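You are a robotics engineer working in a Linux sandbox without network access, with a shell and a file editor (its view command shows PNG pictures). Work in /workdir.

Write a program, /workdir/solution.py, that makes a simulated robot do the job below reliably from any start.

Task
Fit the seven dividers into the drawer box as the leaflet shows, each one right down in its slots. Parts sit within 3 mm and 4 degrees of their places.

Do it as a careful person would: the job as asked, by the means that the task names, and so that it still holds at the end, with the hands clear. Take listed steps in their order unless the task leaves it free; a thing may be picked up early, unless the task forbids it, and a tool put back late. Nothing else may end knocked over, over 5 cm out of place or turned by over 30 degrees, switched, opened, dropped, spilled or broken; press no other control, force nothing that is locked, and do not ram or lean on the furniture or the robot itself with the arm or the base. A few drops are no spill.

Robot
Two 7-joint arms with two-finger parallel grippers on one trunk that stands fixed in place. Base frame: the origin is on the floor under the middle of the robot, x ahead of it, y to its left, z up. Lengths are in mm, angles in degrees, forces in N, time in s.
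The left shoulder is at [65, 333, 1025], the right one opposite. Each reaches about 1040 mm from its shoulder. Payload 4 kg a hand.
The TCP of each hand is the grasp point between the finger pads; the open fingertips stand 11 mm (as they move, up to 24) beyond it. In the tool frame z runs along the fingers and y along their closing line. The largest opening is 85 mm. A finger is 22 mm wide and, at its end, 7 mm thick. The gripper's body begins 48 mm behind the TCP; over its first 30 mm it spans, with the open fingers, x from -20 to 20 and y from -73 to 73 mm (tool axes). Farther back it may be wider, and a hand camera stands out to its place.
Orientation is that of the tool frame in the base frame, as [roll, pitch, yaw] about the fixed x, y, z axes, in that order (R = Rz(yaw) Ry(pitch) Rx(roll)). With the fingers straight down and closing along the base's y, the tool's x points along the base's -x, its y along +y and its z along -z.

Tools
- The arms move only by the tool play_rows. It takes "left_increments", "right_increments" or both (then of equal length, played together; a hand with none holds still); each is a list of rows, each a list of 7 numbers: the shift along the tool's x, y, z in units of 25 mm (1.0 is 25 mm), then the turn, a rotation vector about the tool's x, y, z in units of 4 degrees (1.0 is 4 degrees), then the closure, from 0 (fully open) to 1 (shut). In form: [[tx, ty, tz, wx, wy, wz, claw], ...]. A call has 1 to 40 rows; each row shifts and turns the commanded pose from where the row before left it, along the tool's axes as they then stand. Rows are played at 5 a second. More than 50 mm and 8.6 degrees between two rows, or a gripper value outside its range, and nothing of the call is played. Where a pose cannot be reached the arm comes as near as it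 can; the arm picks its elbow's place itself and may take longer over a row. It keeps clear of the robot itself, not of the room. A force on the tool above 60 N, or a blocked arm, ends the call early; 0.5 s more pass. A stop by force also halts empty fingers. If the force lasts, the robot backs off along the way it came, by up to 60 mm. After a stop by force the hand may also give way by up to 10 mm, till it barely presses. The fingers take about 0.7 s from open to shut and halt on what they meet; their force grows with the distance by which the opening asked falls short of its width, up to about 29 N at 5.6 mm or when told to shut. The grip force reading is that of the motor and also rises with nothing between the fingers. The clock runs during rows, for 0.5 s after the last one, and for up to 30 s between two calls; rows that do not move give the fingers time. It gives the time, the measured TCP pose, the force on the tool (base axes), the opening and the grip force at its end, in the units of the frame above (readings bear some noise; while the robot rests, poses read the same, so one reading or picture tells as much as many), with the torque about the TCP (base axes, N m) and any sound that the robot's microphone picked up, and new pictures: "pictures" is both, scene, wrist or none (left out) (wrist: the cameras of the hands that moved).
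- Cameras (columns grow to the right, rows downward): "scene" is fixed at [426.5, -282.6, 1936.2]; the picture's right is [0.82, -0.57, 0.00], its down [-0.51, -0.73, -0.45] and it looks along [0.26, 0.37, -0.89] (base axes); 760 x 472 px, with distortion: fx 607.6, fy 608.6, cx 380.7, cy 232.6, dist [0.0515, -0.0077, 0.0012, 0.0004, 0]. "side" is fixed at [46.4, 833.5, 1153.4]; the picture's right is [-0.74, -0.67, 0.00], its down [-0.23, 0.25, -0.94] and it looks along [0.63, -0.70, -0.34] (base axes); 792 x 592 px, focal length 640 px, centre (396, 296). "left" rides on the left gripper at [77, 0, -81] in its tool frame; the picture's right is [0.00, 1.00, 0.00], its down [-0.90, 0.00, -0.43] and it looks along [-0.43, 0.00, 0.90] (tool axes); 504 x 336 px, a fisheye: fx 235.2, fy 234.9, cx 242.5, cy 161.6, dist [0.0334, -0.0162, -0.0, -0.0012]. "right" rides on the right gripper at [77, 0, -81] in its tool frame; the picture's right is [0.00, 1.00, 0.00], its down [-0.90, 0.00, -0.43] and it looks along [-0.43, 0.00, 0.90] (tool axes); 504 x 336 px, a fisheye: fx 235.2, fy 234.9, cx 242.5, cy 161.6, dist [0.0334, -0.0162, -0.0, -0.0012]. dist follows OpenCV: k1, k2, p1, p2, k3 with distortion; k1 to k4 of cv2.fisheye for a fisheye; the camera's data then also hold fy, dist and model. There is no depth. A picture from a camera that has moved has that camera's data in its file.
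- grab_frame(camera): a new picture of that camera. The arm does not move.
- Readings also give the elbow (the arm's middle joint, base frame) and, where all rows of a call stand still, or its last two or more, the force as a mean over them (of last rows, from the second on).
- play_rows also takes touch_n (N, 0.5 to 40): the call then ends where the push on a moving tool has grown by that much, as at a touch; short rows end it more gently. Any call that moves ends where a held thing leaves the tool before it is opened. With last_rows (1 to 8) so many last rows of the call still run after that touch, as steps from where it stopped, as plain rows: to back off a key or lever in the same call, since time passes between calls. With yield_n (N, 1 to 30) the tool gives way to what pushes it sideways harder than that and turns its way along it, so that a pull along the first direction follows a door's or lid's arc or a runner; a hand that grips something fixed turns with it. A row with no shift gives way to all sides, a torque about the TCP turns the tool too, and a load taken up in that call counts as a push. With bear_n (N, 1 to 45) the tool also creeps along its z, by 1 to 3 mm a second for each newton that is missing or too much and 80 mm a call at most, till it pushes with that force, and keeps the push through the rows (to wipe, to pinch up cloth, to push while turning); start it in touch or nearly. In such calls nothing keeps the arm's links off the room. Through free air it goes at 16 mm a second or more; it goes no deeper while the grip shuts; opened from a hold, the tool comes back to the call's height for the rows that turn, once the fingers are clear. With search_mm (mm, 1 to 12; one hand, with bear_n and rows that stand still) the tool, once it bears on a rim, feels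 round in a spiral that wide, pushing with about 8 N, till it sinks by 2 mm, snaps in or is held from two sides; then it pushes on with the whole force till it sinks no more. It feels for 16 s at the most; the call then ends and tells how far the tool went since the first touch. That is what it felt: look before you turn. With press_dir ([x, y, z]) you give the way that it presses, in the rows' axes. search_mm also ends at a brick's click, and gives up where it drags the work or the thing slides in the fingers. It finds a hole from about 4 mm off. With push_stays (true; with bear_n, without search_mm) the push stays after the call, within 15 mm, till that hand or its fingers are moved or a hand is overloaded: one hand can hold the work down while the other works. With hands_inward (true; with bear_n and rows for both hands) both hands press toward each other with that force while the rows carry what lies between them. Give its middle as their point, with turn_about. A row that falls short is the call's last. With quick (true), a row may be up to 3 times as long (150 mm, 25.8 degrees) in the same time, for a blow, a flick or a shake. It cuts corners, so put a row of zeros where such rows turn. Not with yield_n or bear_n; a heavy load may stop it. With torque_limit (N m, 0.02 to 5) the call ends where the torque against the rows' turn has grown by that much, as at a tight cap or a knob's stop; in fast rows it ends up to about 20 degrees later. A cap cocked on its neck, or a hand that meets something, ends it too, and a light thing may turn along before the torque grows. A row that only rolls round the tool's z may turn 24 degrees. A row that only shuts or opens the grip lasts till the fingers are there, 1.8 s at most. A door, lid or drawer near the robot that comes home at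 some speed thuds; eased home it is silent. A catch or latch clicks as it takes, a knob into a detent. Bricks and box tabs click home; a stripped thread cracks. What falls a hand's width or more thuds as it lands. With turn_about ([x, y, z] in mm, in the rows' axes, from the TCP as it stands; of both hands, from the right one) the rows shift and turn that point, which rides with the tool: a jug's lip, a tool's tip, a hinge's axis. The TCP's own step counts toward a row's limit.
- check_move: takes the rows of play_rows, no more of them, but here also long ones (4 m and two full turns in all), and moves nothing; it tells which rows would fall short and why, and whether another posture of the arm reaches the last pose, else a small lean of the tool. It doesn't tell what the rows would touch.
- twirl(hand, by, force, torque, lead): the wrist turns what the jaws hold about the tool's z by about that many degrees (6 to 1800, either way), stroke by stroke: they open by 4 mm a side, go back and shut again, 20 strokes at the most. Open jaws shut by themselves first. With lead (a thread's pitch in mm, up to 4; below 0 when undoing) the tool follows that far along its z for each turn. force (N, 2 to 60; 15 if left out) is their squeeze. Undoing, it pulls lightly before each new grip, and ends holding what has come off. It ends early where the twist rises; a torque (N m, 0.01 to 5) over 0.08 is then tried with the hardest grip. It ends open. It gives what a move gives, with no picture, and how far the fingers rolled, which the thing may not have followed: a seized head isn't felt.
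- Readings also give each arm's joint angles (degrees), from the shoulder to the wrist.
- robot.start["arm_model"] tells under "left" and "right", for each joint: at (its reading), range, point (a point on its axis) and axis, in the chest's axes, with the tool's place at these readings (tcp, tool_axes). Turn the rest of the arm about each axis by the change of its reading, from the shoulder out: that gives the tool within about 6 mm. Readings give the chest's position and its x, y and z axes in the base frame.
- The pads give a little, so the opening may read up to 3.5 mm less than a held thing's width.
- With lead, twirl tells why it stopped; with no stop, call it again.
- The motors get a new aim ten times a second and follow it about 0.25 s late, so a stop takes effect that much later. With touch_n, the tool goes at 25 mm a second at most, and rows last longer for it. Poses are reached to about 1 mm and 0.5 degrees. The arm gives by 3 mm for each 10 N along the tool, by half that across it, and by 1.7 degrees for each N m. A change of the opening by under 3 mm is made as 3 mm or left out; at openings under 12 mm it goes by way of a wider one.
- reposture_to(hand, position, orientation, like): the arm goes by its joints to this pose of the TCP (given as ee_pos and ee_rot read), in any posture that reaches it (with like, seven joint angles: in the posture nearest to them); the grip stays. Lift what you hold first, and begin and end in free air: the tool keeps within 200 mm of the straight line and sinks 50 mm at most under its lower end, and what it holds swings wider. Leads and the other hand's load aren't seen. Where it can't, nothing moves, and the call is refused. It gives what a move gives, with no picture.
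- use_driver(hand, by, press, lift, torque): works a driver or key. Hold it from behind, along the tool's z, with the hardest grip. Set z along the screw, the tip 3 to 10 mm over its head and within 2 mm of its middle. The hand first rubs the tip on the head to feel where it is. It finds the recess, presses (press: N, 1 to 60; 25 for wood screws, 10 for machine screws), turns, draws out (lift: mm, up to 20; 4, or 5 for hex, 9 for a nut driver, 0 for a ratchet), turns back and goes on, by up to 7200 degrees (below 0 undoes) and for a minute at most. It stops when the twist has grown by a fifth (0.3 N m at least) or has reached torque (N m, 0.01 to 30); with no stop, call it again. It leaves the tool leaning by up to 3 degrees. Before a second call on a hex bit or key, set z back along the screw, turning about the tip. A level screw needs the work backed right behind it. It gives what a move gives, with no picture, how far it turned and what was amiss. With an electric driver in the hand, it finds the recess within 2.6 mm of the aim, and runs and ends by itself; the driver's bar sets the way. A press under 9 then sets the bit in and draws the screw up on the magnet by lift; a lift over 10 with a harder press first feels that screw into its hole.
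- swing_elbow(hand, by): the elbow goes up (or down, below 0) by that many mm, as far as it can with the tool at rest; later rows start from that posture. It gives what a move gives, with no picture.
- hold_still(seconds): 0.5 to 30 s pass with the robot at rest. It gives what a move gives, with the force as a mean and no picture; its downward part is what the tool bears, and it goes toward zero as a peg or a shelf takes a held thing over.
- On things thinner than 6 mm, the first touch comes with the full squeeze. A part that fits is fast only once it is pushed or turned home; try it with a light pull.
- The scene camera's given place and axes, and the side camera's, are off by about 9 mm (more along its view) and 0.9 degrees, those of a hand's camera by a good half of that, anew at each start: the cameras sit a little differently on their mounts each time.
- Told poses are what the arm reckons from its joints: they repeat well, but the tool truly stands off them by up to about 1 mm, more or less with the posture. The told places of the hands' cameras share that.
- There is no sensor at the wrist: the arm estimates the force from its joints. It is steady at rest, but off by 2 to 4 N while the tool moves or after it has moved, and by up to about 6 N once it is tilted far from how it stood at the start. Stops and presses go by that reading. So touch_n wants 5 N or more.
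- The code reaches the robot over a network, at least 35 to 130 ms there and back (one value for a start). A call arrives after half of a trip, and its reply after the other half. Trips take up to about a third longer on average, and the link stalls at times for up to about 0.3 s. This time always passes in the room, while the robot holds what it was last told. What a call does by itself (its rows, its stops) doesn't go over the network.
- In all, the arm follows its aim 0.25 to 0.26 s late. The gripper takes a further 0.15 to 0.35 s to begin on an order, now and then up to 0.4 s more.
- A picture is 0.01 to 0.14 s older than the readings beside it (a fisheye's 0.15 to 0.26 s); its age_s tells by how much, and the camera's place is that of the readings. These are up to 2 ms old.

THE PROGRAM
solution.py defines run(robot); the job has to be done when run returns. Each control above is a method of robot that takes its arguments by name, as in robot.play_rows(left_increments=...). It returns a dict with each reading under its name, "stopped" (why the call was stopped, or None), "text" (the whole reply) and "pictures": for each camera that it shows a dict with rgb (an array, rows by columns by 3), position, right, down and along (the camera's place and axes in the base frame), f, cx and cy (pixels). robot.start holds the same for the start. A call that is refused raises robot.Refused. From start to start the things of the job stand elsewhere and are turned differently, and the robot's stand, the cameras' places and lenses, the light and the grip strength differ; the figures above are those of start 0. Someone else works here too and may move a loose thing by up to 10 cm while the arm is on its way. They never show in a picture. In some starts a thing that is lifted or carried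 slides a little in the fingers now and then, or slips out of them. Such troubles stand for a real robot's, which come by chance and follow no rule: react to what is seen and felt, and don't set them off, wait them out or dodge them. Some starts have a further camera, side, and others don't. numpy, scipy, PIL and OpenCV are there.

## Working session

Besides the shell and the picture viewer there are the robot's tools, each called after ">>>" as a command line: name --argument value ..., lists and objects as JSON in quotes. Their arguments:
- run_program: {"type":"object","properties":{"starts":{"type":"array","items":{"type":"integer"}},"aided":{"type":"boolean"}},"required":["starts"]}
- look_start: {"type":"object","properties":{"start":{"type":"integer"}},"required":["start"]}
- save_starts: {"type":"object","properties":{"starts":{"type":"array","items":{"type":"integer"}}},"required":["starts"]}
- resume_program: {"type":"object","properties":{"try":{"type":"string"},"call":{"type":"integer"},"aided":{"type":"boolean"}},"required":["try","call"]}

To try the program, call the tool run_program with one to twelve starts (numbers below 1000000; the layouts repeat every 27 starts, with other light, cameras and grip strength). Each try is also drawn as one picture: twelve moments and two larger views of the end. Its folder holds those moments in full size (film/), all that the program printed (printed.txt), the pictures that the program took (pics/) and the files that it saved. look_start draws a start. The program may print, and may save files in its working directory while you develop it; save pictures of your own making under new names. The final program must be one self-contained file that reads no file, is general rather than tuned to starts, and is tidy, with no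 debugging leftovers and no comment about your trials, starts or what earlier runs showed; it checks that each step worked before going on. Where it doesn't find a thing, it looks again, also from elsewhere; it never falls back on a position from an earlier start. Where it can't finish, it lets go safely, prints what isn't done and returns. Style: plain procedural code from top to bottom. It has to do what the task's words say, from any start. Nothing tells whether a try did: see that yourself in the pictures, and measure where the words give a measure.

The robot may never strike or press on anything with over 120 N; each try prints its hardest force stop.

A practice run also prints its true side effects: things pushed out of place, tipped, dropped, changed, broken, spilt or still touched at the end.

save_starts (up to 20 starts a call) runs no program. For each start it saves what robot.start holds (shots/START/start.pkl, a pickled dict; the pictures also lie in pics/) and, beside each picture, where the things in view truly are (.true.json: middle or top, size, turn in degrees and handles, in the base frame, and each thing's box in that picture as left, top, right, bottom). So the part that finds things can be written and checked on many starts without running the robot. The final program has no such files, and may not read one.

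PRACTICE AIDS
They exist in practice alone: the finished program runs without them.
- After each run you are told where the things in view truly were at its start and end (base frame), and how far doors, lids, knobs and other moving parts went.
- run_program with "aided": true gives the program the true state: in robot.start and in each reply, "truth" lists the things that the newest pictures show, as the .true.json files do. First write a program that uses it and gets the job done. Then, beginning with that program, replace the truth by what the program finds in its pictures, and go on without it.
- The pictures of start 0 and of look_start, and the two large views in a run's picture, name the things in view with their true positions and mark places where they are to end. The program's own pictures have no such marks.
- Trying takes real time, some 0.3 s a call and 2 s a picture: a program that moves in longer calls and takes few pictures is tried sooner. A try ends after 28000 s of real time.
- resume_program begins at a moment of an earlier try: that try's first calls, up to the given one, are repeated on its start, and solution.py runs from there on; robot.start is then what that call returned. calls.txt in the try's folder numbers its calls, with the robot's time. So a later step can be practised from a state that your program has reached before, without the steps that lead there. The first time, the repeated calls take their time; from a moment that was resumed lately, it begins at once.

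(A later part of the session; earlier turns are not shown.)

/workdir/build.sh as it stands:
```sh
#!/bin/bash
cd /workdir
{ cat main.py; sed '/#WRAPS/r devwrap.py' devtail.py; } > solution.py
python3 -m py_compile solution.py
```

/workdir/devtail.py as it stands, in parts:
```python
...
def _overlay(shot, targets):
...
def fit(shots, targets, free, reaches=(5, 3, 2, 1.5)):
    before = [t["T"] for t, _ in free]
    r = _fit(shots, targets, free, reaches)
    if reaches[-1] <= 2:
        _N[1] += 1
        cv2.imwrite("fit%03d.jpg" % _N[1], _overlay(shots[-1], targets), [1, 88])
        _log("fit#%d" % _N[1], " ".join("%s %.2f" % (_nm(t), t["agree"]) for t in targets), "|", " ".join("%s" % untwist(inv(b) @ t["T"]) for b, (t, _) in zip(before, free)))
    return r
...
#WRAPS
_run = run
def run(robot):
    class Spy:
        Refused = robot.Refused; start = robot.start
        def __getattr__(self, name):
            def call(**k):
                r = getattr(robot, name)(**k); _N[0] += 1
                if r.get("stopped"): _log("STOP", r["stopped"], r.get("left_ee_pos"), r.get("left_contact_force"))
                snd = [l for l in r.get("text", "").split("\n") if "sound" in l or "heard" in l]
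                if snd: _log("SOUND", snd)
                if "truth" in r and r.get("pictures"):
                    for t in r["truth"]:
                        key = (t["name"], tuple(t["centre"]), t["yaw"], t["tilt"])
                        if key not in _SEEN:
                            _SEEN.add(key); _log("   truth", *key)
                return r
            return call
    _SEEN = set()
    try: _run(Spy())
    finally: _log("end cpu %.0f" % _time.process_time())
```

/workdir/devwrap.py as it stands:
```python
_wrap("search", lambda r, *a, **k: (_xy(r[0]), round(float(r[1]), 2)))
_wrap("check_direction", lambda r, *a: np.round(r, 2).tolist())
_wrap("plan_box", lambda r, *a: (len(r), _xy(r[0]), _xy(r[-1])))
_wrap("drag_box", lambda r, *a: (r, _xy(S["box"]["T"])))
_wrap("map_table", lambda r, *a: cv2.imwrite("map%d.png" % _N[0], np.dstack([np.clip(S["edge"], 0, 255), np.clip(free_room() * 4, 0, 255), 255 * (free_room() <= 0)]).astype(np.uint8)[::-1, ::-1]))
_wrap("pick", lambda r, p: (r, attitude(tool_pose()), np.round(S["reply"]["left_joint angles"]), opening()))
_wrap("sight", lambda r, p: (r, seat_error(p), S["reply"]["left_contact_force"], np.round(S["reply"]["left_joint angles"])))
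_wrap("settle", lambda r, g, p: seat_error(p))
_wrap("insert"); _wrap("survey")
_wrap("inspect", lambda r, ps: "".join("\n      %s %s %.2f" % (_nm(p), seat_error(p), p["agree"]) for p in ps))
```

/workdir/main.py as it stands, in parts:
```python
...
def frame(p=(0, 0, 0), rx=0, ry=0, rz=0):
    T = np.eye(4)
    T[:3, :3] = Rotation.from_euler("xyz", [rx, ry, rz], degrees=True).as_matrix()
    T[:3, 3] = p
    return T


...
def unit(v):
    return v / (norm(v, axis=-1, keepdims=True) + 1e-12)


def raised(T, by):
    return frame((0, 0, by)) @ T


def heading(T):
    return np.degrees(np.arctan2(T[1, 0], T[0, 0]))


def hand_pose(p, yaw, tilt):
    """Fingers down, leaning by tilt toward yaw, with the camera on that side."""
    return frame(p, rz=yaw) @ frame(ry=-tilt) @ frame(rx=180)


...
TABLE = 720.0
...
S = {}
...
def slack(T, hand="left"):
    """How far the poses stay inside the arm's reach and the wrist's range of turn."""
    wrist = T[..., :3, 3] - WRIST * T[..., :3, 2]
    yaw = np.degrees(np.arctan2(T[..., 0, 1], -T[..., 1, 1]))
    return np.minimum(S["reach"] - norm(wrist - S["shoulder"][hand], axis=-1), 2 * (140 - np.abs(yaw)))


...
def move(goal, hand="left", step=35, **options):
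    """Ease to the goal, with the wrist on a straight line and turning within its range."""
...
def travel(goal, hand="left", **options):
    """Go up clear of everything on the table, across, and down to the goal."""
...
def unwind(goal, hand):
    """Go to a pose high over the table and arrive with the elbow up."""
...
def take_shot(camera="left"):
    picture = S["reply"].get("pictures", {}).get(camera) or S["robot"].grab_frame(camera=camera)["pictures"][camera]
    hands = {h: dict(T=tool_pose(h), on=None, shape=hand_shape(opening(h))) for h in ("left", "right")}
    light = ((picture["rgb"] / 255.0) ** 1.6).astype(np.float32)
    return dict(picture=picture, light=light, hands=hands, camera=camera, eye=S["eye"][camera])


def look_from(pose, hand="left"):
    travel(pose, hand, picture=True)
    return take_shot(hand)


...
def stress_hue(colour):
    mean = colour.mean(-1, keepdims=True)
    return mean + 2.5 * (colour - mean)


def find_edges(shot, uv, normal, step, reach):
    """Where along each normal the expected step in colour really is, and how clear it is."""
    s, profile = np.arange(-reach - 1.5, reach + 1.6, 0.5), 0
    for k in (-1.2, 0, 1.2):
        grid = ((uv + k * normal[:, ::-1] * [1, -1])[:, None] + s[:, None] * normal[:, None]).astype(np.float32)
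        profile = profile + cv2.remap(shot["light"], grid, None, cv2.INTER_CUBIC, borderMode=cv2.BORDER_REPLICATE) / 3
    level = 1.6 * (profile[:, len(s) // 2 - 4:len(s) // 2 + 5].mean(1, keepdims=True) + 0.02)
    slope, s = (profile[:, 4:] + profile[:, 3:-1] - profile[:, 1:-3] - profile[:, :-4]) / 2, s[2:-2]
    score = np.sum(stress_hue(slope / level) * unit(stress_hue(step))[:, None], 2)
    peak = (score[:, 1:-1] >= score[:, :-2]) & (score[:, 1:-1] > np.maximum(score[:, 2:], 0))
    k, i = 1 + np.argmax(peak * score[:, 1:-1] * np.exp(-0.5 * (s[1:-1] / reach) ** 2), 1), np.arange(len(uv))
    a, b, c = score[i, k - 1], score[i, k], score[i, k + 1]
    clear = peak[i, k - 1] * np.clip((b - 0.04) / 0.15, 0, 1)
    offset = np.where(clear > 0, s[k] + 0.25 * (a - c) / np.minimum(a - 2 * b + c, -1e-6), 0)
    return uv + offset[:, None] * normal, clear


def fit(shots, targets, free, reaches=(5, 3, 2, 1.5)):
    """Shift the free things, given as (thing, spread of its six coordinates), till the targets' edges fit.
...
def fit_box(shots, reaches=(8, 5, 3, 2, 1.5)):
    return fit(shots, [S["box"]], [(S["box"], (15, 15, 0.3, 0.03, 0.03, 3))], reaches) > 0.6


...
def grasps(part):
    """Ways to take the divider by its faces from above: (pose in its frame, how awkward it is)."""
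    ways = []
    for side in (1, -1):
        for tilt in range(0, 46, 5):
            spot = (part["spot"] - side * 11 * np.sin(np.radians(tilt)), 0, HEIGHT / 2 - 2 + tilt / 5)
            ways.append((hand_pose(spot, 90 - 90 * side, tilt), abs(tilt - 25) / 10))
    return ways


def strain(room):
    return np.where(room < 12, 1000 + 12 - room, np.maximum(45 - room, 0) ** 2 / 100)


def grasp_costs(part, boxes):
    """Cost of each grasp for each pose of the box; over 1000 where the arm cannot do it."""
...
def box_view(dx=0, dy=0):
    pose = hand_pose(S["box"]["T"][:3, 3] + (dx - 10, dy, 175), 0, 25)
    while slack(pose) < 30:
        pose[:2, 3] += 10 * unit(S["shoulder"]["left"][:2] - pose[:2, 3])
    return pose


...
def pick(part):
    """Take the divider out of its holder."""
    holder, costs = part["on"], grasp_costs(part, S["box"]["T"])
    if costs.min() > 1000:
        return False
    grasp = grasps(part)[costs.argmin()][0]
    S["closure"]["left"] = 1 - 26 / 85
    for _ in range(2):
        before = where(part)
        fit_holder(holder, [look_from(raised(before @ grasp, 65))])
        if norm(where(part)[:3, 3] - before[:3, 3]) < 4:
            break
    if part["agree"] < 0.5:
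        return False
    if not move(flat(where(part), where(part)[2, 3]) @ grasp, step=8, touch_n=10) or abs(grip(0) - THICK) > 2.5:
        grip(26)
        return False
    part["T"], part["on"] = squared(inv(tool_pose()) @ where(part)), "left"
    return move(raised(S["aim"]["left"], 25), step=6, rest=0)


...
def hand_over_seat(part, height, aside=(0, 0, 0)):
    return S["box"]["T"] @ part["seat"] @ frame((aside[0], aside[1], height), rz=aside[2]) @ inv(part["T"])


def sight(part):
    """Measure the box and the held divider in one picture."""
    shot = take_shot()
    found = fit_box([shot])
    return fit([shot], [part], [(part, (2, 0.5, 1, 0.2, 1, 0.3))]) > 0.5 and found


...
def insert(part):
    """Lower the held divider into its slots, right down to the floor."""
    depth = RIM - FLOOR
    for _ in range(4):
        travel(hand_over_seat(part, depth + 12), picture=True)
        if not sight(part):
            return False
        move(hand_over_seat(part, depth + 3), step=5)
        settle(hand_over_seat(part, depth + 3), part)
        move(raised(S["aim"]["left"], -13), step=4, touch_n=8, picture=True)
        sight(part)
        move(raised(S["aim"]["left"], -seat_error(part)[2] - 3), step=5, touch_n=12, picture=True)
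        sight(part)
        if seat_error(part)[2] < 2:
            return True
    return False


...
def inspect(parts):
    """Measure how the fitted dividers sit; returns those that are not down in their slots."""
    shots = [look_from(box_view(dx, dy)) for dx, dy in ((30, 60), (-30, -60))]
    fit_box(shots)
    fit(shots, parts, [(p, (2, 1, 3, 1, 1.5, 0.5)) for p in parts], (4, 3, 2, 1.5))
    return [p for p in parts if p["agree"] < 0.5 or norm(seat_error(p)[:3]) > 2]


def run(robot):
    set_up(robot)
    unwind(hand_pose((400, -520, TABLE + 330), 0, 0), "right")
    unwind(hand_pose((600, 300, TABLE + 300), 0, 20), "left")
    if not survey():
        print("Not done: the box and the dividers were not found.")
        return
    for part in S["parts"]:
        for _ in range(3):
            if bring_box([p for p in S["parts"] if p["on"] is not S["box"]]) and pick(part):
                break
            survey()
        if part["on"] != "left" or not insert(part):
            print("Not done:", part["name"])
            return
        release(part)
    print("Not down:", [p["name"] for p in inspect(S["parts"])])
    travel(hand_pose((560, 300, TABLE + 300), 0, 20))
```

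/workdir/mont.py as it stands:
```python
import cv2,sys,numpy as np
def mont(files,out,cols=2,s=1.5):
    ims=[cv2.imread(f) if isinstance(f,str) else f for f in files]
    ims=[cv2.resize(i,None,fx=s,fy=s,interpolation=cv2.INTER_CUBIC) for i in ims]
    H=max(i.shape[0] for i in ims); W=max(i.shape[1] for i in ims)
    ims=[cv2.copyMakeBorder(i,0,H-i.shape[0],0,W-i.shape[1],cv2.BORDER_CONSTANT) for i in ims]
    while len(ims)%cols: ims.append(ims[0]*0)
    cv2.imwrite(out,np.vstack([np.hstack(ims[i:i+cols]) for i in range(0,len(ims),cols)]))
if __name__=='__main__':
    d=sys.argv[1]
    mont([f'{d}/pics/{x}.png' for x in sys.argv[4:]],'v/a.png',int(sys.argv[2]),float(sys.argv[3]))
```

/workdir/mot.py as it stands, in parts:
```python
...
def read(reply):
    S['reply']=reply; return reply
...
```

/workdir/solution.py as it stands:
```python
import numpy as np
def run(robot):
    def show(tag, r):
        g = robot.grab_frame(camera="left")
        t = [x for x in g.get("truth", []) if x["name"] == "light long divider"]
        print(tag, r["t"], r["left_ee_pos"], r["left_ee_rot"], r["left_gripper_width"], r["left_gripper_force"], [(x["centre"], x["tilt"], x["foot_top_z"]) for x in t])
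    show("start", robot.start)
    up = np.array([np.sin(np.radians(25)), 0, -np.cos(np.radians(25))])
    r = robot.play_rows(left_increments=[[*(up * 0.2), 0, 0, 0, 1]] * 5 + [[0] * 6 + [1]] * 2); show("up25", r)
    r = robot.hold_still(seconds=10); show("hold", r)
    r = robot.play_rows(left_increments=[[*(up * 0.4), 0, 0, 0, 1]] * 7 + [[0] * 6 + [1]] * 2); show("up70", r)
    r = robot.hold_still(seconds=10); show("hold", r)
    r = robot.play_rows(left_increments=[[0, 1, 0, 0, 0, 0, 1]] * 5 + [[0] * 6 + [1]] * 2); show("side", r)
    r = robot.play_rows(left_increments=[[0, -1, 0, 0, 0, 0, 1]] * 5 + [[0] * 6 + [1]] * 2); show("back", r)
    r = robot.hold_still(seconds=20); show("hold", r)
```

```bash
cd /workdir
python3 - <<'EOF'
s=open('main.py').read()
s=s.replace('''    score = np.sum(stress_hue(slope / level) * unit(stress_hue(step))[:, None], 2)
''','''    score = np.max([trust * np.sum(stress_hue(slope / level) * unit(stress_hue(step + shade))[:, None], 2)
                    for shade, trust in ((0, 1), (-0.6, 0.7), (0.6, 0.7))], 0)
''')
s=s.replace('''def sight(part):
    """Measure the box and the held divider in one picture."""
    shot = take_shot()
    found = fit_box([shot])
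    return fit([shot], [part], [(part, (2, 0.5, 1, 0.2, 1, 0.3))]) > 0.5 and found
''','''def park_right():
    if S.get("watching", True):
        unwind(hand_pose((400, -520, TABLE + 330), 0, 0), "right")
        S["watching"] = False


def watch(place):
    """Aim the right hand's camera at the face of a divider with this pose."""
    choices = []
    for yaw in range(30, 91, 5):
        pose = hand_pose(place[:3, 3], yaw, 66) @ frame((-10, 0, -200))
        askew = abs((yaw - heading(place)) % 180 - 90)
        choices.append((strain(slack(pose, "right")) + max(askew, 30) + abs(yaw - 60) / 5, pose))
    S["closure"]["right"], S["watching"] = 0.0, True
    travel(min(choices, key=lambda c: c[0])[1], "right")


def sight(part):
    """Measure the box and the held divider, from above and from the side."""
    above, side = take_shot("left"), take_shot("right")
    side["hands"] = above["hands"]
    box, eye = S["box"], S["eye"]["right"]
    if not fit_box([above]):
        return False
    fit([side], [box], [(eye, (5, 5, 5, 0.6, 0.6, 0.6))], (12, 8, 5, 3))
    fit([side], [part], [(part, (5, 0, 5, 0, 3, 0))], (10, 6, 4))
    free = [(box, (1, 1, 0.3, 0.03, 0.03, 0.3)), (eye, (2, 2, 2, 0.3, 0.3, 0.3)), (part, (3, 0.4, 3, 0.3, 2, 0.3))]
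    return fit([above, side], [box, part], free, (3, 2, 1.5)) > 0.5
''')
s=s.replace('''        travel(hand_over_seat(part, depth + 12), picture=True)
        if not sight(part):
''','''        travel(hand_over_seat(part, depth + 15))
        watch(S["box"]["T"] @ part["seat"] @ frame((0, 0, 30)))
        if not sight(part):
''')
s=s.replace('''        move(raised(S["aim"]["left"], -13), step=4, touch_n=8, picture=True)''','''        sight(part)
        move(raised(S["aim"]["left"], -13), step=4, touch_n=8, picture=True)''')
s=s.replace('''    holder, costs = part["on"], grasp_costs(part, S["box"]["T"])
''','''    park_right()
    holder, costs = part["on"], grasp_costs(part, S["box"]["T"])
''')
s=s.replace('''    unwind(hand_pose((400, -520, TABLE + 330), 0, 0), "right")
    unwind(hand_pose((600''','''    park_right()
    unwind(hand_pose((600''')
s=s.replace('''    shots = [look_from(box_view(dx, dy)) for''','''    park_right()
    shots = [look_from(box_view(dx, dy)) for''')
s=s.replace("HEIGHT / 2 - 2 + tilt / 5)","HEIGHT / 2 - 5 + tilt / 8)")
open('main.py','w').write(s)

d=open('devtail.py').read()
d=d.replace('''cv2.imwrite("fit%03d.jpg" % _N[1], _overlay(shots[-1], targets), [1, 88])''','''cv2.imwrite("fit%03d.jpg" % _N[1], np.hstack([_overlay(s, targets) for s in shots[-2:]]), [1, 88])''')
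d=d.replace('''r = getattr(robot, name)(**k); _N[0] += 1
''','''r = getattr(robot, name)(**k); _N[0] += 1; _keep(name, k, r)
''')
d=d.replace('''_run = run
''','''_REC = open("replies.pkl", "wb")
def _keep(name, k, r):
    r = dict(r)
    r["pictures"] = {c: dict(p, rgb=cv2.imencode(".png", p["rgb"])[1]) for c, p in (r.get("pictures") or {}).items()}
    _pickle.dump((name, k, r), _REC); _REC.flush()
_run = run
''')
d=d.replace('''    _SEEN = set()
''','''    _SEEN = set(); _keep("start", {}, robot.start)
''')
open('devtail.py','w').write(d)
EOF
./build.sh
```

```text
(no output)
```

>>> run_program --starts '[3]' --aided true

```text
start 3: the program ran to its end; ended at 531 s after 209 calls; force stops 0; side effects: none; picture: runs/010_start3/film.png
truly, at the start (base frame, mm): drawer box middle [742.0, 245.0, 760.0], turned -75.0 degrees; dark long divider middle [746.0, 499.0, 755.0], turned -3.0 degrees; light long divider middle [749.0, 541.0, 755.0], turned -3.0 degrees; cross divider middle [695.0, -28.0, 755.0], turned -5.0 degrees; cross divider middle [687.0, -112.0, 755.0], turned -5.0 degrees; bridge divider middle [751.0, 582.0, 755.0], turned -3.0 degrees; dark short divider middle [683.0, -153.0, 755.0], turned -5.0 degrees; light short divider middle [691.0, -70.0, 755.0], turned -5.0 degrees; wide divider holder middle [689.0, -91.0, 733.0], turned -95.0 degrees
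truly, at the end (base frame, mm): drawer box middle [742.0, 245.0, 760.0], turned -75.0 degrees; dark long divider middle [694.0, 253.0, 749.0], turned -75.0 degrees; light long divider middle [766.0, 273.0, 749.0], turned -75.0 degrees; cross divider middle [718.0, 337.0, 749.0], turned 15.0 degrees; cross divider middle [749.0, 222.0, 749.0], turned 15.0 degrees; bridge divider middle [700.0, 374.0, 749.0], turned 15.0 degrees; dark short divider middle [694.0, 150.0, 749.0], turned 15.0 degrees; light short divider middle [796.0, 296.0, 749.0], turned 15.0 degrees; narrow divider holder middle [749.0, 540.0, 733.0], turned -93.0 degrees
Not down: ['light short divider']
```

```bash
cd /workdir; d=$(ls -d runs/*_start3 | tail -1); echo $d; tail -n +27 $d/log.txt | cut -c1-220
```

```text
runs/010_start3
17|85| survey  True
17|85| plan_box  (3, array([737.7, 265.8, -74.8]), array([737.7, 245.8, -74.8]))
19|96| fit#5 light long  0.96 dark long d 0.90 bridge divi 0.94 | [ 0.1  0.  -0.   0.   0.   0. ] [ 1.2  0.   0.   0.1 -0.   0. ] [-0.6 -0.   0.   0.2 -0.  -0. ] [ 0.2  0.   0.   0.1  0.  -0. ]
22|104| pick light long divider (True, array([ -2.9,  -0.1, -24.8]), array([-25.,  56.,  -8.,  68.,  -6.,  33.,  30.]), 6.0)
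28|120|    truth light long divider (766.0, 275.0, 810.0) -75.0 2
29|120| fit#6 box 0.93 | [ 0.6 -0.6 -0.1 -0.  -0.   0.2]
29|120| fit#7 box 0.91 light long  0.89 | [-0. -0. -0.  0. -0.  0.] [-0.2 -0.3 -0.3 -0.1  0.  -0.1] [-0.1 -0.1 -0.   0.2 -0.1  0.2]
29|120| sight light long divider (np.True_, array([-2.4,  0.7, 60.9,  0.1, -1.9,  0.3]), [-0.1, 1.7, -2.7], array([-14.,  66., -29.,  43.,   2.,  68.,  77.]))
36|131| settle  [-0.5  0.2 53.5 -0.   0.1  0.2]
37|131|    truth light long divider (766.0, 273.0, 803.0) -75.0 0
38|131| fit#8 box 0.95 | [-0.3  0.2  0.1 -0.  -0.  -0.1]
38|131| fit#9 box 0.92 light long  0.90 | [-0. -0.  0.  0. -0.  0.] [ 0.7  0.6 -0.1  0.1 -0.1  0. ] [ 0.3 -0.  -0.  -0.  -0.1  0. ]
38|131| sight light long divider (np.True_, array([-0. ,  0.1, 53.4, -0. ,  0.2,  0.3]), [1.3, -1.4, -4.2], array([-12.,  67., -27.,  42.,   3.,  68.,  76.]))
39|131|    truth light long divider (766.0, 272.0, 790.0) -75.0 0
40|136| fit#10 box 0.98 | [ 0.2  0.  -0.1 -0.  -0.  -0. ]
40|136| fit#11 box 0.94 light long  0.93 | [-0. -0. -0.  0. -0.  0.] [ 0.5  0.4 -0.   0.1 -0.1  0. ] [ 0.2  0.   0.  -0.1 -0.1 -0.1]
40|136| sight light long divider (np.True_, array([ 0.2,  0.1, 40.1, -0.1,  0.2,  0.1]), [0.8, 0.8, -1.8], array([-12.,  68., -27.,  43.,   3.,  67.,  76.]))
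41|136|    truth light long divider (766.0, 272.0, 750.0) -75.0 0
42|141| fit#12 box 0.97 | [-0.4  0.1 -0.  -0.  -0.   0. ]
42|141| fit#13 box 0.94 light long  0.97 | [-0.  0. -0. -0. -0. -0.] [ 0.4  0.3 -0.   0.1 -0.1  0. ] [ 0.2 -0.   0.  -0.1 -0.  -0. ]
42|141| sight light long divider (np.True_, array([ 0.4,  0.2,  0.1, -0.1, -0.2, -0. ]), [-1.0, 1.1, 1.4], array([-13.,  71., -27.,  44.,   3.,  63.,  78.]))
42|141| insert light long divider True
45|147| plan_box  (2, array([737.4, 265.7, -74.7]), array([747.4, 255.7, -74.7]))
51|164|    truth light long divider (766.0, 272.0, 749.0) -75.0 0
51|165| fit#14 dark long d 0.96 bridge divi 0.97 | [ 0.   0.1 -0.   0.   0.  -0. ] [ 0.3 -0.   0.   0.3  0.   0. ] [-0.2  0.   0.   0.1 -0.  -0. ]
54|174| pick dark long divider (True, array([ -3.1,   0. , -25.2]), array([-22.,  53.,  -7.,  76.,  -7.,  28.,  27.]), 6.0)
60|189|    truth dark long divider (693.0, 254.0, 815.0) -75.0 0
60|189|    truth narrow divider holder (749.0, 540.0, 733.0) -93.0 0
61|189|    truth dark long divider (693.0, 254.0, 814.0) -75.0 0
61|189| fit#15 box 0.96 | [ 0.3 -0.   0.   0.  -0.  -0. ]
61|189| fit#16 box 0.88 dark long d 0.96 | [-0. -0. -0.  0. -0.  0.] [ 0.2  0.1 -0.1  0.  -0.  -0. ] [ 0.1 -0.  -0.1  0.1  0.   0.2]
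61|189| sight dark long divider (np.True_, array([-1.4,  0.5, 65.2, -0.1, -0.5,  0.3]), [0.5, -1.1, -2.7], array([-21.,  57., -33.,  68.,   3.,  53.,  75.]))
63|194| settle  [ 0.2  0.  52.9 -0.1  0.3 -0.2]
64|194|    truth dark long divider (694.0, 253.0, 802.0) -75.0 1
65|194| fit#17 box 0.96 | [-0.3 -0.3  0.  -0.   0.   0. ]
65|194| fit#18 box 0.88 dark long d 0.95 | [ 0. -0. -0.  0. -0.  0.] [ 0.8  0.6  0.1  0.1 -0.1 -0. ] [ 0.4 -0.  -0.  -0.1  0.   0. ]
65|194| sight dark long divider (np.True_, array([ 0.4,  0.3, 53. , -0.2,  0.3, -0.2]), [1.4, -0.7, -2.3], array([-20.,  58., -32.,  68.,   4.,  53.,  75.]))
66|194|    truth dark long divider (694.0, 253.0, 790.0) -75.0 1
67|198| fit#19 box 0.97 | [ 0.1  0.4 -0.  -0.  -0.  -0. ]
67|198| fit#20 box 0.89 dark long d 0.96 | [-0. -0. -0. -0. -0. -0.] [ 0.5  0.4  0.   0.1 -0.1 -0. ] [ 0.3 -0.  -0.1 -0.1  0.   0.1]
67|198| sight dark long divider (np.True_, array([ 0.3,  0.2, 40.3, -0.3,  0.3, -0.1]), [0.6, -0.4, -1.6], array([-20.,  59., -32.,  69.,   4.,  51.,  76.]))
68|198|    truth dark long divider (694.0, 253.0, 749.0) -75.0 0
69|203| fit#21 box 0.97 | [-0.4 -0.2  0.  -0.  -0.   0. ]
69|203| fit#22 box 0.94 dark long d 0.93 | [-0. -0. -0.  0. -0. -0.] [ 0.4  0.4  0.1  0.1 -0.1 -0. ] [ 0.1 -0.1 -0.1 -0.1 -0.   0.1]
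69|203| sight dark long divider (np.True_, array([ 0.1,  0.4, -0.2, -0.4, -0.2,  0. ]), [-2.9, -0.5, 4.1], array([-20.,  63., -32.,  70.,   5.,  47.,  77.]))
69|203| insert dark long divider True
72|209| plan_box  (3, array([737. , 265.9, -74.7]), array([737. , 245.9, -74.7]))
78|227| fit#23 first cross 1.00 second cros 0.97 light short 1.00 dark short  0.98 | [ 0.  -0.1 -0.1  0.   0.   0. ] [-0.9  0.1  0.  -0.3 -0.  -0. ] [ 1.  -0.1  0.  -0.2  0.  -0.1] [ 0.3  0.1  0.   0.2 -0.   0.1] [-0.2 -
81|235| pick first cross divider (True, array([ -4.9,   0.2, -25.1]), array([ 43.,  56.,  16.,  71.,  -1.,  33., -31.]), 6.0)
87|251|    truth cross divider (718.0, 339.0, 814.0) 15.0 0
88|251| fit#24 box 0.97 | [ 0.9  0.5  0.  -0.  -0.  -0.1]
88|251| fit#25 box 0.95 first cross 0.94 | [-0.1  0.  -0.  -0.  -0.  -0. ] [ 0.5  0.4 -0.3  0.1 -0.1 -0. ] [-0.   0.1 -0.2  0.2 -0.1  0.1]
88|251| sight first cross divider (np.True_, array([-0. ,  0.7, 64.9,  0.1,  0. ,  0.1]), [-0.7, 1.8, -2.5], array([ 12.,  44.,  14.,  90.,  -6.,  23., -14.]))
89|255| settle  [-0.4  0.  52.4  0.1  0.   0.1]
90|255|    truth cross divider (718.0, 338.0, 802.0) 15.0 0
91|255| fit#26 box 0.95 | [-0. -0.  0. -0. -0.  0.]
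91|255| fit#27 box 0.95 first cross 0.95 | [-0.  0.  0. -0. -0. -0.] [ 0.2  0.3 -0.1  0.  -0.  -0. ] [-0.2 -0.  -0.2 -0.  -0.1  0. ]
91|255| sight first cross divider (np.True_, array([ 0.2, -0.1, 52.3,  0.1, -0. ,  0. ]), [-0.3, 1.8, -3.8], array([ 12.,  45.,  14.,  90.,  -6.,  22., -14.]))
92|255|    truth cross divider (718.0, 338.0, 789.0) 15.0 0
93|259| fit#28 box 0.93 | [-0.2 -0.2  0.  -0.  -0.  -0. ]
93|259| fit#29 box 0.94 first cross 0.97 | [-0. -0.  0. -0. -0. -0.] [ 0.2  0.2 -0.1  0.  -0.  -0. ] [-0.1 -0.  -0.  -0.  -0.   0. ]
93|259| sight first cross divider (np.True_, array([ 0. , -0.3, 39.4,  0.1, -0. ,  0. ]), [-2.3, -0.3, -1.7], array([ 12.,  46.,  14.,  91.,  -6.,  20., -14.]))
94|259|    truth cross divider (718.0, 337.0, 749.0) 15.0 0
95|264| fit#30 box 0.96 | [ 0.3  0.1 -0.   0.  -0.   0. ]
95|264| fit#31 box 0.94 first cross 0.99 | [-0. -0. -0.  0.  0. -0.] [ 0.1  0.3 -0.1  0.  -0.  -0. ] [ 0.  -0.2 -0.  -0.1 -0.1 -0. ]
95|264| sight first cross divider (np.True_, array([-0.4, -0.6,  0.4,  0. ,  0. ,  0.1]), [-2.0, 1.0, 2.7], array([ 11.,  50.,  13.,  92.,  -7.,  15., -14.]))
95|264| insert first cross divider True
98|270| plan_box  (1, array([737.6, 265.2, -74.8]), array([737.6, 265.2, -74.8]))
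104|289| fit#32 second cros 1.00 light short 1.00 dark short  0.96 | [-0.  0. -0.  0.  0. -0.] [-1. -0.  0.  0.  0.  0.] [ 0.5  0.1  0.   0.3  0.  -0. ] [ 0.2 -0.1 -0.  -0.1  0.   0. ]
107|297| pick second cross divider (True, array([ -5.1,  -0.1, -24.9]), array([ 49.,  62.,  18.,  57.,  -2.,  42., -37.]), 6.0)
113|312|    truth cross divider (750.0, 222.0, 815.0) 15.0 0
114|312| fit#33 box 0.95 | [ 0.4 -0.6 -0.1  0.   0.  -0. ]
114|312| fit#34 box 0.96 second cros 0.91 | [ 0.1 -0.  -0.   0.   0.   0. ] [ 0.3  0.1 -0.1 -0.  -0.   0. ] [ 0.5 -0.1 -0.6 -0.1  0.   0.1]
114|312| sight second cross divider (np.True_, array([ 1.9,  0. , 65.9, -0.1,  0.2,  0. ]), [-0.8, -1.2, -2.3], array([ 25.,  50.,  20.,  78.,  -5.,  32., -26.]))
115|316| settle  [-0.4 -0.2 53.1  0.2 -0.   0.1]
116|316|    truth cross divider (748.0, 221.0, 802.0) 15.0 0
117|316| fit#35 box 0.95 | [ 0.1  0.   0.  -0.   0.   0.1]
117|316| fit#36 box 0.95 second cros 0.94 | [ 0.1  0.  -0.  -0.   0.   0. ] [ 0.1  0.3  0.1  0.  -0.  -0. ] [-0.  -0.  -0.3 -0.1  0.1 -0. ]
117|316| sight second cross divider (np.True_, array([-0.7, -0.1, 53.2,  0.1, -0.1,  0. ]), [0.0, -1.3, -1.1], array([ 26.,  50.,  20.,  79.,  -5.,  30., -27.]))
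118|316|    truth cross divider (748.0, 221.0, 789.0) 15.0 0
119|320| fit#37 box 0.95 | [ 0.  -0.1 -0.   0.   0.  -0. ]
119|320| fit#38 box 0.94 second cros 0.97 | [ 0.1 -0.  -0.   0.   0.   0. ] [ 0.2  0.2 -0.   0.  -0.   0. ] [-0.  -0.  -0.3 -0.   0.  -0. ]
119|320| sight second cross divider (np.True_, array([-0.4, -0.2, 39.9,  0.1, -0.1, -0. ]), [0.2, -1.2, -1.6], array([ 26.,  52.,  20.,  79.,  -5.,  29., -27.]))
120|320|    truth dark long divider (693.0, 253.0, 749.0) -75.0 0
120|320|    truth light long divider (766.0, 273.0, 749.0) -75.0 0
120|320|    truth cross divider (748.0, 221.0, 750.0) 15.0 0
121|325| fit#39 box 0.83 | [-0.3  0.3  0.   0.  -0.   0.1]
121|325| fit#40 box 0.93 second cros 0.98 | [-0.  -0.2 -0.   0.   0.  -0.1] [-0.2  0.1 -0.1 -0.  -0.   0.1] [-0.3 -0.1  0.7 -0.2 -0.  -0. ]
121|325| sight second cross divider (np.True_, array([-0.6, -0.1,  0.3, -0.2,  0.1, -0.1]), [-1.0, 1.2, 3.2], array([ 25.,  55.,  19.,  80.,  -6.,  24., -27.]))
121|325| insert second cross divider True
124|332| plan_box  (1, array([737.1, 264.7, -74.6]), array([737.1, 264.7, -74.6]))
130|348|    truth cross divider (748.0, 222.0, 749.0) 15.0 0
130|349| fit#41 bridge divi 0.97 | [ 0.  0.  0.  0.  0. -0.] [ 0.2  0.   0.   0.  -0.   0. ]
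133|357| pick bridge divider (True, array([ -2.8,   0. , -25. ]), array([-29.,  57.,  -9.,  66.,  -7.,  35.,  34.]), 6.0)
139|372|    truth bridge divider (697.0, 373.0, 814.0) 15.0 0
140|372| fit#42 box 0.95 | [-0.7  1.1  0.   0.   0.  -0.1]
140|372| fit#43 box 0.96 bridge divi 0.85 | [ 0. -0.  0.  0.  0.  0.] [-0.1  0.2 -0.   0.   0.  -0. ] [-0.2  0.  -0.6  0.2 -0.2  0.2]
140|372| sight bridge divider (np.True_, array([-3.5, -0.3, 64.8,  0.1, -0.5,  0.2]), [-1.7, -0.1, -2.0], array([ 6., 42., 12., 92., -6., 21., -9.]))
141|376| settle  [-0.3 -0.4 52.2 -0.3 -0.   0.1]
142|376|    truth bridge divider (700.0, 374.0, 801.0) 15.0 1
143|376| fit#44 box 0.96 | [ 0.3 -0.2  0.1 -0.  -0.  -0. ]
143|376| fit#45 box 0.96 bridge divi 0.86 | [ 0. -0.  0. -0. -0. -0.] [ 0.1  0.1 -0.2  0.  -0.  -0. ] [-0.5  0.1 -0.2  0.2 -0.7 -0. ]
143|376| sight bridge divider (np.True_, array([-0. , -0. , 52.5, -0.1, -0.4,  0.1]), [-0.9, -0.4, -1.4], array([ 5., 44., 11., 92., -6., 21., -9.]))
144|376|    truth bridge divider (700.0, 375.0, 789.0) 15.0 1
145|379| fit#46 box 0.94 | [-0.3 -0.   0.  -0.  -0.   0. ]
145|379| fit#47 box 0.95 bridge divi 0.84 | [-0. -0.  0. -0. -0. -0.] [ 0.1 -0.  -0.1 -0.  -0.   0. ] [ 0.6  0.   0.1  0.1 -0.6  0. ]
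145|379| sight bridge divider (np.True_, array([ 2. ,  0.4, 40.1, -0. , -0.2,  0.1]), [-0.1, 0.5, -1.4], array([ 5., 45., 11., 92., -6., 19., -9.]))
146|379|    truth bridge divider (700.0, 374.0, 750.0) 15.0 0
147|384| fit#48 box 0.94 | [ 0.   0.2 -0.   0.  -0.  -0.2]
147|384| fit#49 box 0.95 bridge divi 0.86 | [ 0. -0. -0.  0. -0.  0.] [-0.1 -0.   0.  -0.   0.   0. ] [ 0.5 -0.   0.9  0.   0.1 -0. ]
147|384| sight bridge divider (np.True_, array([ 2.7, -0.5,  0.4,  0. ,  0.4,  0.2]), [-0.9, 1.5, 0.8], array([ 5., 49., 10., 93., -7., 14., -9.]))
147|384| insert bridge divider True
150|390| plan_box  (1, array([737.9, 265.5, -74.9]), array([737.9, 265.5, -74.9]))
156|408|    truth bridge divider (700.0, 374.0, 749.0) 15.0 0
156|409| fit#50 light short 0.97 dark short  0.96 | [-0. -0. -0.  0.  0. -0.] [-0.5  0.  -0.  -0.1  0.   0. ] [ 0.1 -0.   0.   0.1 -0.  -0. ]
159|417| pick light short divider (True, array([ -5.2,  -0.1, -25.1]), array([ 46.,  60.,  18.,  62.,  -3.,  39., -32.]), 6.0)
165|433|    truth light short divider (797.0, 297.0, 815.0) 15.0 0
166|433| fit#51 box 0.93 | [ 0.8 -0.7 -0.  -0.   0.   0.1]
166|433| fit#52 box 0.94 light short 0.94 | [-0. -0. -0. -0. -0.  0.] [-0.2  0.1  0.   0.   0.  -0. ] [-0.5 -0.1  0.4 -0.1  0.1  0.1]
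166|433| sight light short divider (np.True_, array([ 0.4,  0.7, 65.5, -0.1, -0.3,  0.1]), [-0.2, -1.3, -1.2], array([ 14.,  54.,  16.,  66.,  -6.,  37., -18.]))
167|437| settle  [ 0.1  0.  52.6 -0.1 -0.3  0.1]
168|437|    truth light short divider (796.0, 297.0, 802.0) 15.0 0
169|437| fit#53 box 0.90 | [ 0.3 -0.1  0.  -0.   0.   0. ]
169|437| fit#54 box 0.92 light short 0.90 | [ 0.  0.  0. -0.  0.  0.] [-0.1  0.1 -0.   0.   0.  -0. ] [-0.5 -0.   0.1 -0.  -0.2  0. ]
169|437| sight light short divider (np.True_, array([ 0.2,  0.4, 52.9, -0.1, -0.8,  0.1]), [0.4, 1.3, -0.9], array([ 14.,  55.,  16.,  66.,  -6.,  36., -18.]))
170|437|    truth light short divider (796.0, 297.0, 789.0) 15.0 0
171|440| fit#55 box 0.93 | [-0.4 -0.2  0.1  0.  -0.   0. ]
171|440| fit#56 box 0.94 light short 0.75 | [-0.  0.  0. -0. -0. -0.] [ 0.  -0.1  0.  -0.  -0.  -0. ] [-1.1 -0.1  0.1 -0.   1.   0.1]
171|440| sight light short divider (np.True_, array([-0.4, -0. , 42. , -0.1,  3. ,  0.2]), [-0.8, -2.0, -0.9], array([ 14.,  56.,  16.,  67.,  -6.,  34., -18.]))
172|440|    truth light short divider (796.0, 296.0, 749.0) 15.0 0
173|446| fit#57 box 0.93 | [ 0.2  0.1 -0.1 -0.  -0.  -0. ]
173|446| fit#58 box 0.92 light short 0.98 | [-0.1  0.  -0.  -0.  -0.   0. ] [-0.1 -0.1  0.1 -0.   0.  -0. ] [ 0.  -0.  -0.1  0.  -0.5  0. ]
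173|446| sight light short divider (np.True_, array([ 2.1, -0.4,  0.5, -0.2,  0.6,  0.3]), [-5.4, -0.8, 5.6], array([ 14.,  60.,  15.,  68.,  -7.,  30., -18.]))
173|446| insert light short divider True
176|452| plan_box  (1, array([737.3, 264.5, -74.8]), array([737.3, 264.5, -74.8]))
182|470| fit#59 dark short  1.00 | [ 0.  -0.2  0.   0.   0.  -0.1] [ 0. -0.  0.  0.  0. -0.]
185|478| pick dark short divider (True, array([ -5.3,   0.2, -25. ]), array([ 51.,  66.,  19.,  47.,  -2.,  49., -39.]), 6.0)
191|491|    truth dark short divider (694.0, 150.0, 814.0) 15.0 0
192|491| fit#60 box 0.96 | [-0.3 -0.2 -0.2  0.   0.  -0.1]
192|491| fit#61 box 0.95 dark short  0.87 | [ 0.1 -0.1 -0.1  0.   0.  -0. ] [-0.5  0.2  0.4  0.   0.1  0. ] [-0.8 -0.1 -0.1 -0.  -0.8  0.2]
192|491| sight dark short divider (np.True_, array([ 0.4, -0.2, 65.1, -0.3, -0.6,  0.2]), [-0.2, 0.8, -0.8], array([ 37.,  47.,  24.,  85.,  -4.,  30., -35.]))
193|495| settle  [ 0.3 -0.3 52.6 -0.2  0.2 -0.2]
194|495|    truth dark short divider (694.0, 150.0, 802.0) 15.0 1
195|495| fit#62 box 0.94 | [-0.1 -0.2 -0.1  0.   0.   0. ]
195|495| fit#63 box 0.95 dark short  0.89 | [ 0.1 -0.  -0.1  0.   0.  -0. ] [-0.1  0.1  0.1 -0.   0.   0. ] [-0.1 -0.   0.2 -0.  -0.1  0. ]
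195|495| sight dark short divider (np.True_, array([ 0.4, -0.4, 52.3, -0.2,  0.8, -0.2]), [-1.5, 0.1, -0.9], array([ 36.,  48.,  23.,  85.,  -5.,  30., -34.]))
196|495|    truth dark short divider (694.0, 150.0, 789.0) 15.0 1
197|499| fit#64 box 0.96 | [-0.1  0.  -0.   0.   0.   0.1]
197|499| fit#65 box 0.96 dark short  0.89 | [ 0.  0. -0.  0.  0. -0.] [ 0.2  0.  -0.  -0.  -0.   0. ] [-0.  -0.  -0.1 -0.  -0.3  0. ]
197|499| sight dark short divider (np.True_, array([ 0.4, -0.3, 40.2, -0.2,  1. , -0.2]), [-0.8, -0.6, -2.3], array([ 36.,  50.,  23.,  85.,  -5.,  28., -35.]))
198|499|    truth cross divider (749.0, 222.0, 749.0) 15.0 0
198|499|    truth dark short divider (694.0, 150.0, 750.0) 15.0 0
199|504| fit#66 box 0.92 | [-0.  -0.1 -0.   0.   0.   0. ]
199|504| fit#67 box 0.96 dark short  0.94 | [ 0. -0.  0.  0.  0. -0.] [ 0.   0.1 -0.2  0.  -0.  -0. ] [-0.5  0.  -0.1 -0.  -0.2 -0.1]
199|504| sight dark short divider (np.True_, array([ 0.3,  0.2,  0.9, -0.2,  0.4, -0.2]), [-3.5, 0.7, 4.8], array([ 36.,  54.,  22.,  86.,  -6.,  23., -35.]))
199|504| insert dark short divider True
207|520|    truth dark short divider (694.0, 150.0, 749.0) 15.0 0
208|525| fit#68 box 0.97 | [-0.2  1.3  0.2 -0.   0.  -0.1]
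208|525| fit#69 light long  0.98 dark long d 0.91 first cross 0.98 second cros 0.99 bridge divi 0.95 light short 0.94 dark short  0.96 | [-0.8  0.2 -0.7 -0.1  0.  -0.1] [-0.9  0.1 -0.8 -0.1 -0.  -0. ] [-1.3 -0.2 -0.4  0.
208|525| inspect  
      light long  [-0.8  0.2 -0.7 -0.1  0.  -0.1] 0.98
      dark long d [-0.9  0.1 -0.8 -0.1 -0.  -0. ] 0.91
      first cross [-1.3 -0.2 -0.4  0.   0.2  0. ] 0.98
      second cros [-1.1 -0.  -0.5  0.3 -0.  -0. ] 0.99
      bridge divi [-0.  -0.3 -0.7 -0.2  0.1  0.1] 0.95
      light short [ 2.2 -1.  -0.4 -1.5 -0.4  0.2] 0.94
      dark short  [ 0.3 -0.3 -0.2  0.1 -0.2 -0.1] 0.96
209|531| end cpu 69
```

```bash
cd /workdir && python3 -c "
from mont import mont
import cv2
d='runs/010_start3/'
ims=[cv2.imread(d+'fit%03d.jpg'%i) for i in (43,47,69)]
mont(ims,'v/a.png',1,0.8)"
```

```text
(no output)
```

View /workdir/v/a.png

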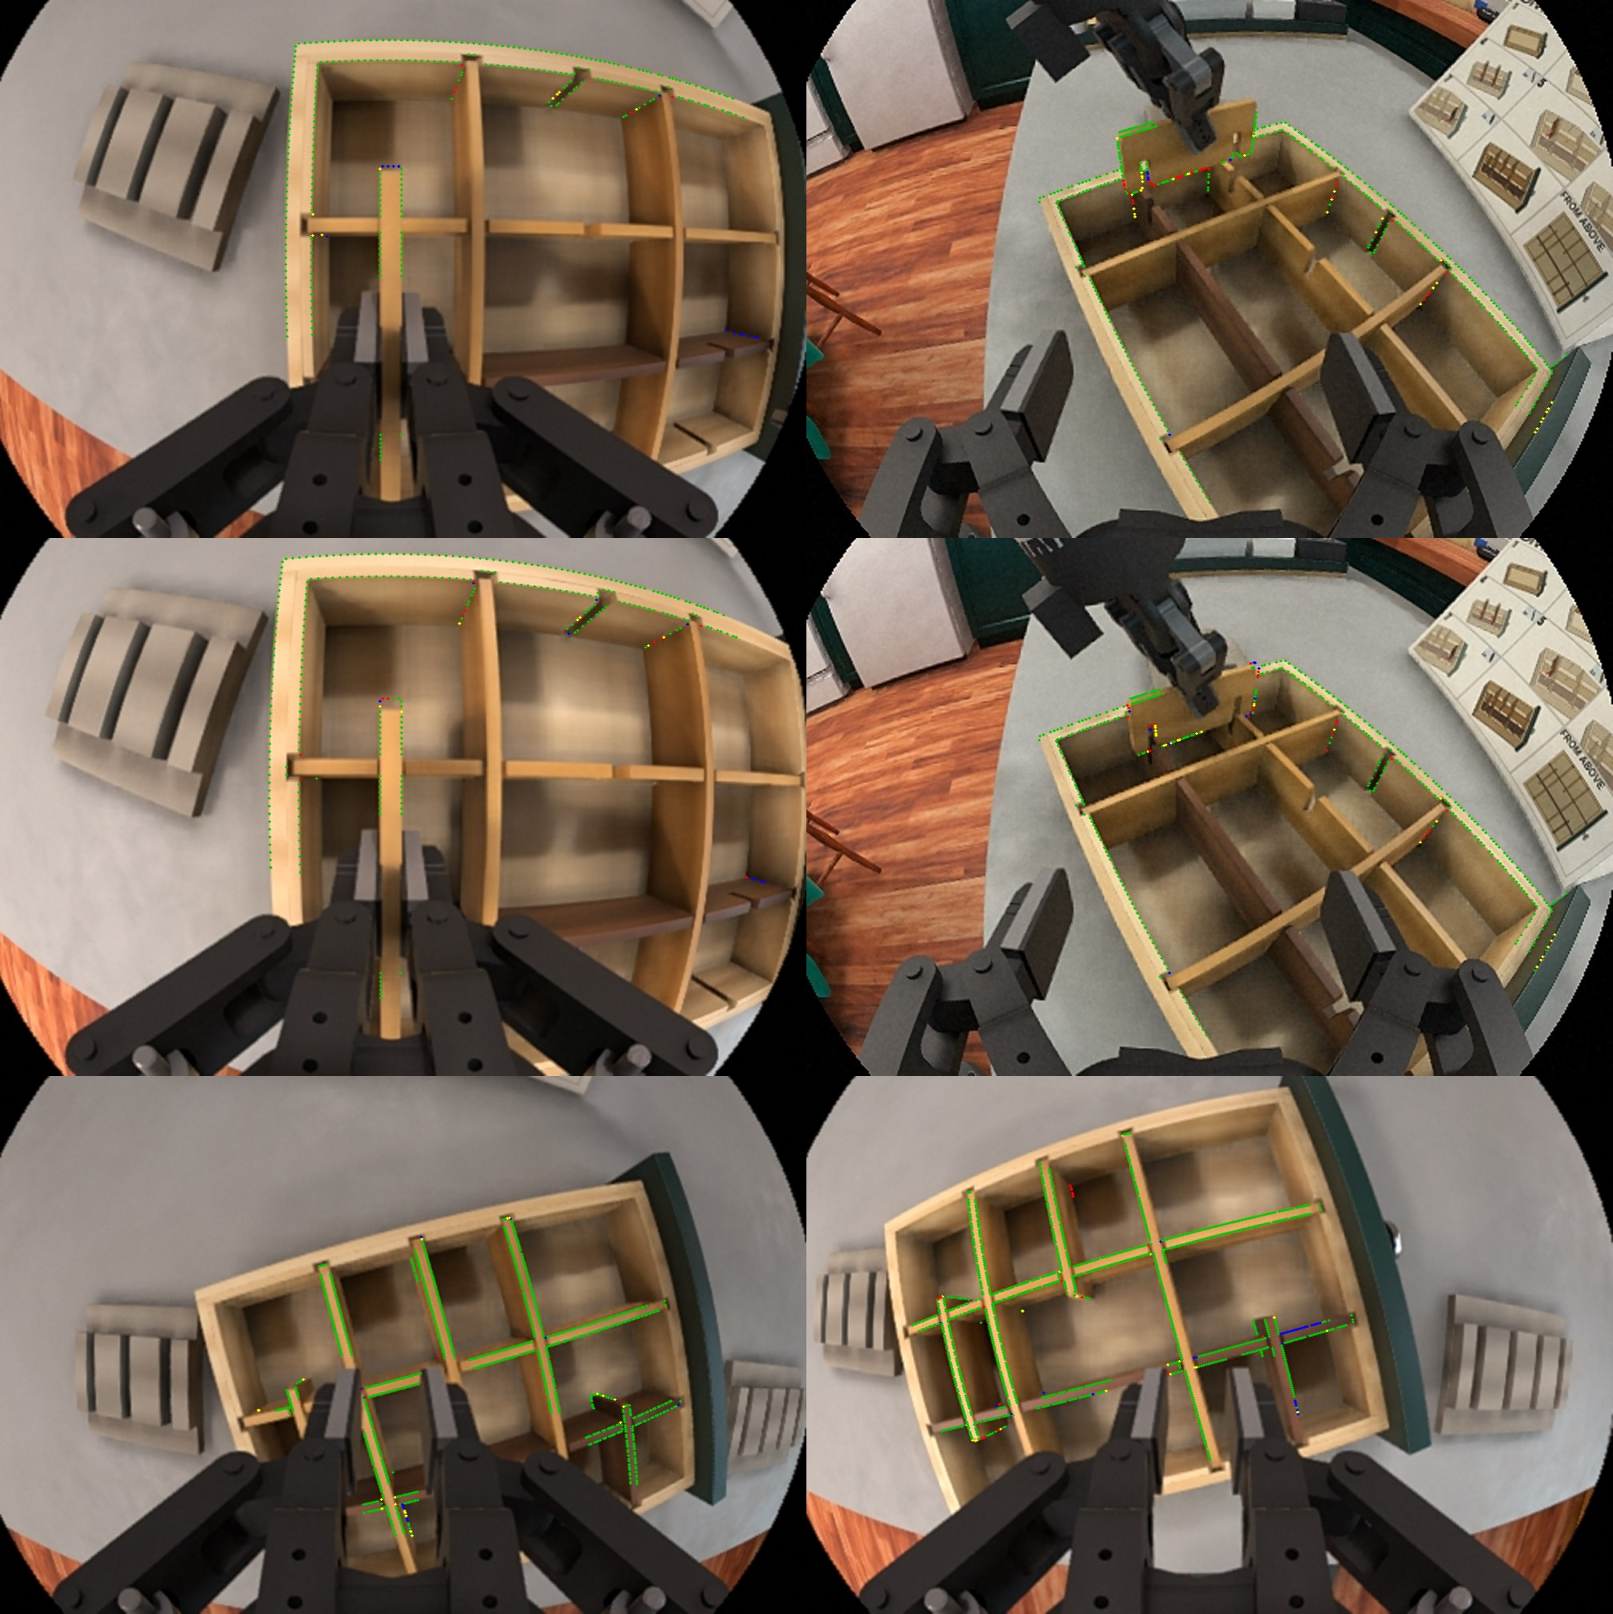

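```bash
cd /workdir && cat > rep.py <<'EOF'
"""offline replay of a recorded run: rep.replay(rundir, stop_fit=N) -> module with state at that time"""
import pickle, cv2, numpy as np, importlib.util, os, sys
def records(d):
    out=[]
    with open(d+'/replies.pkl','rb') as f:
        while True:
            try: n,k,r=pickle.load(f)
            except EOFError: return out
            for p in r['pictures'].values(): p['rgb']=cv2.imdecode(p['rgb'],1)
            out.append((n,k,r))
class Stop(Exception): pass
class Fake:
    class Refused(Exception): pass
    def __init__(s,recs): s.recs=recs; s.i=0; s.start=recs[0][2]
    def __getattr__(s,name):
        def call(**k):
            s.i+=1
            if s.i>=len(s.recs) or s.recs[s.i][0]!=name: raise Stop((s.i,name))
            return s.recs[s.i][2]
        return call
def load(path='main.py'):
    sp=importlib.util.spec_from_file_location('m',path); m=importlib.util.module_from_spec(sp); sp.loader.exec_module(m); return m
EOF
python3 - <<'EOF'
import rep, cv2, numpy as np
from mont import mont
R=rep.records('runs/010_start3')
ims=[]
for i in (140,166,192,88):
    im=R[i][2]['pictures']['right']['rgb'][...,::-1]
    ims.append(im[50:150,170:320] if i!=88 else im[50:150,130:280])
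mont(ims,'v/a.png',2,5)
EOF
```

```text
(no output)
```

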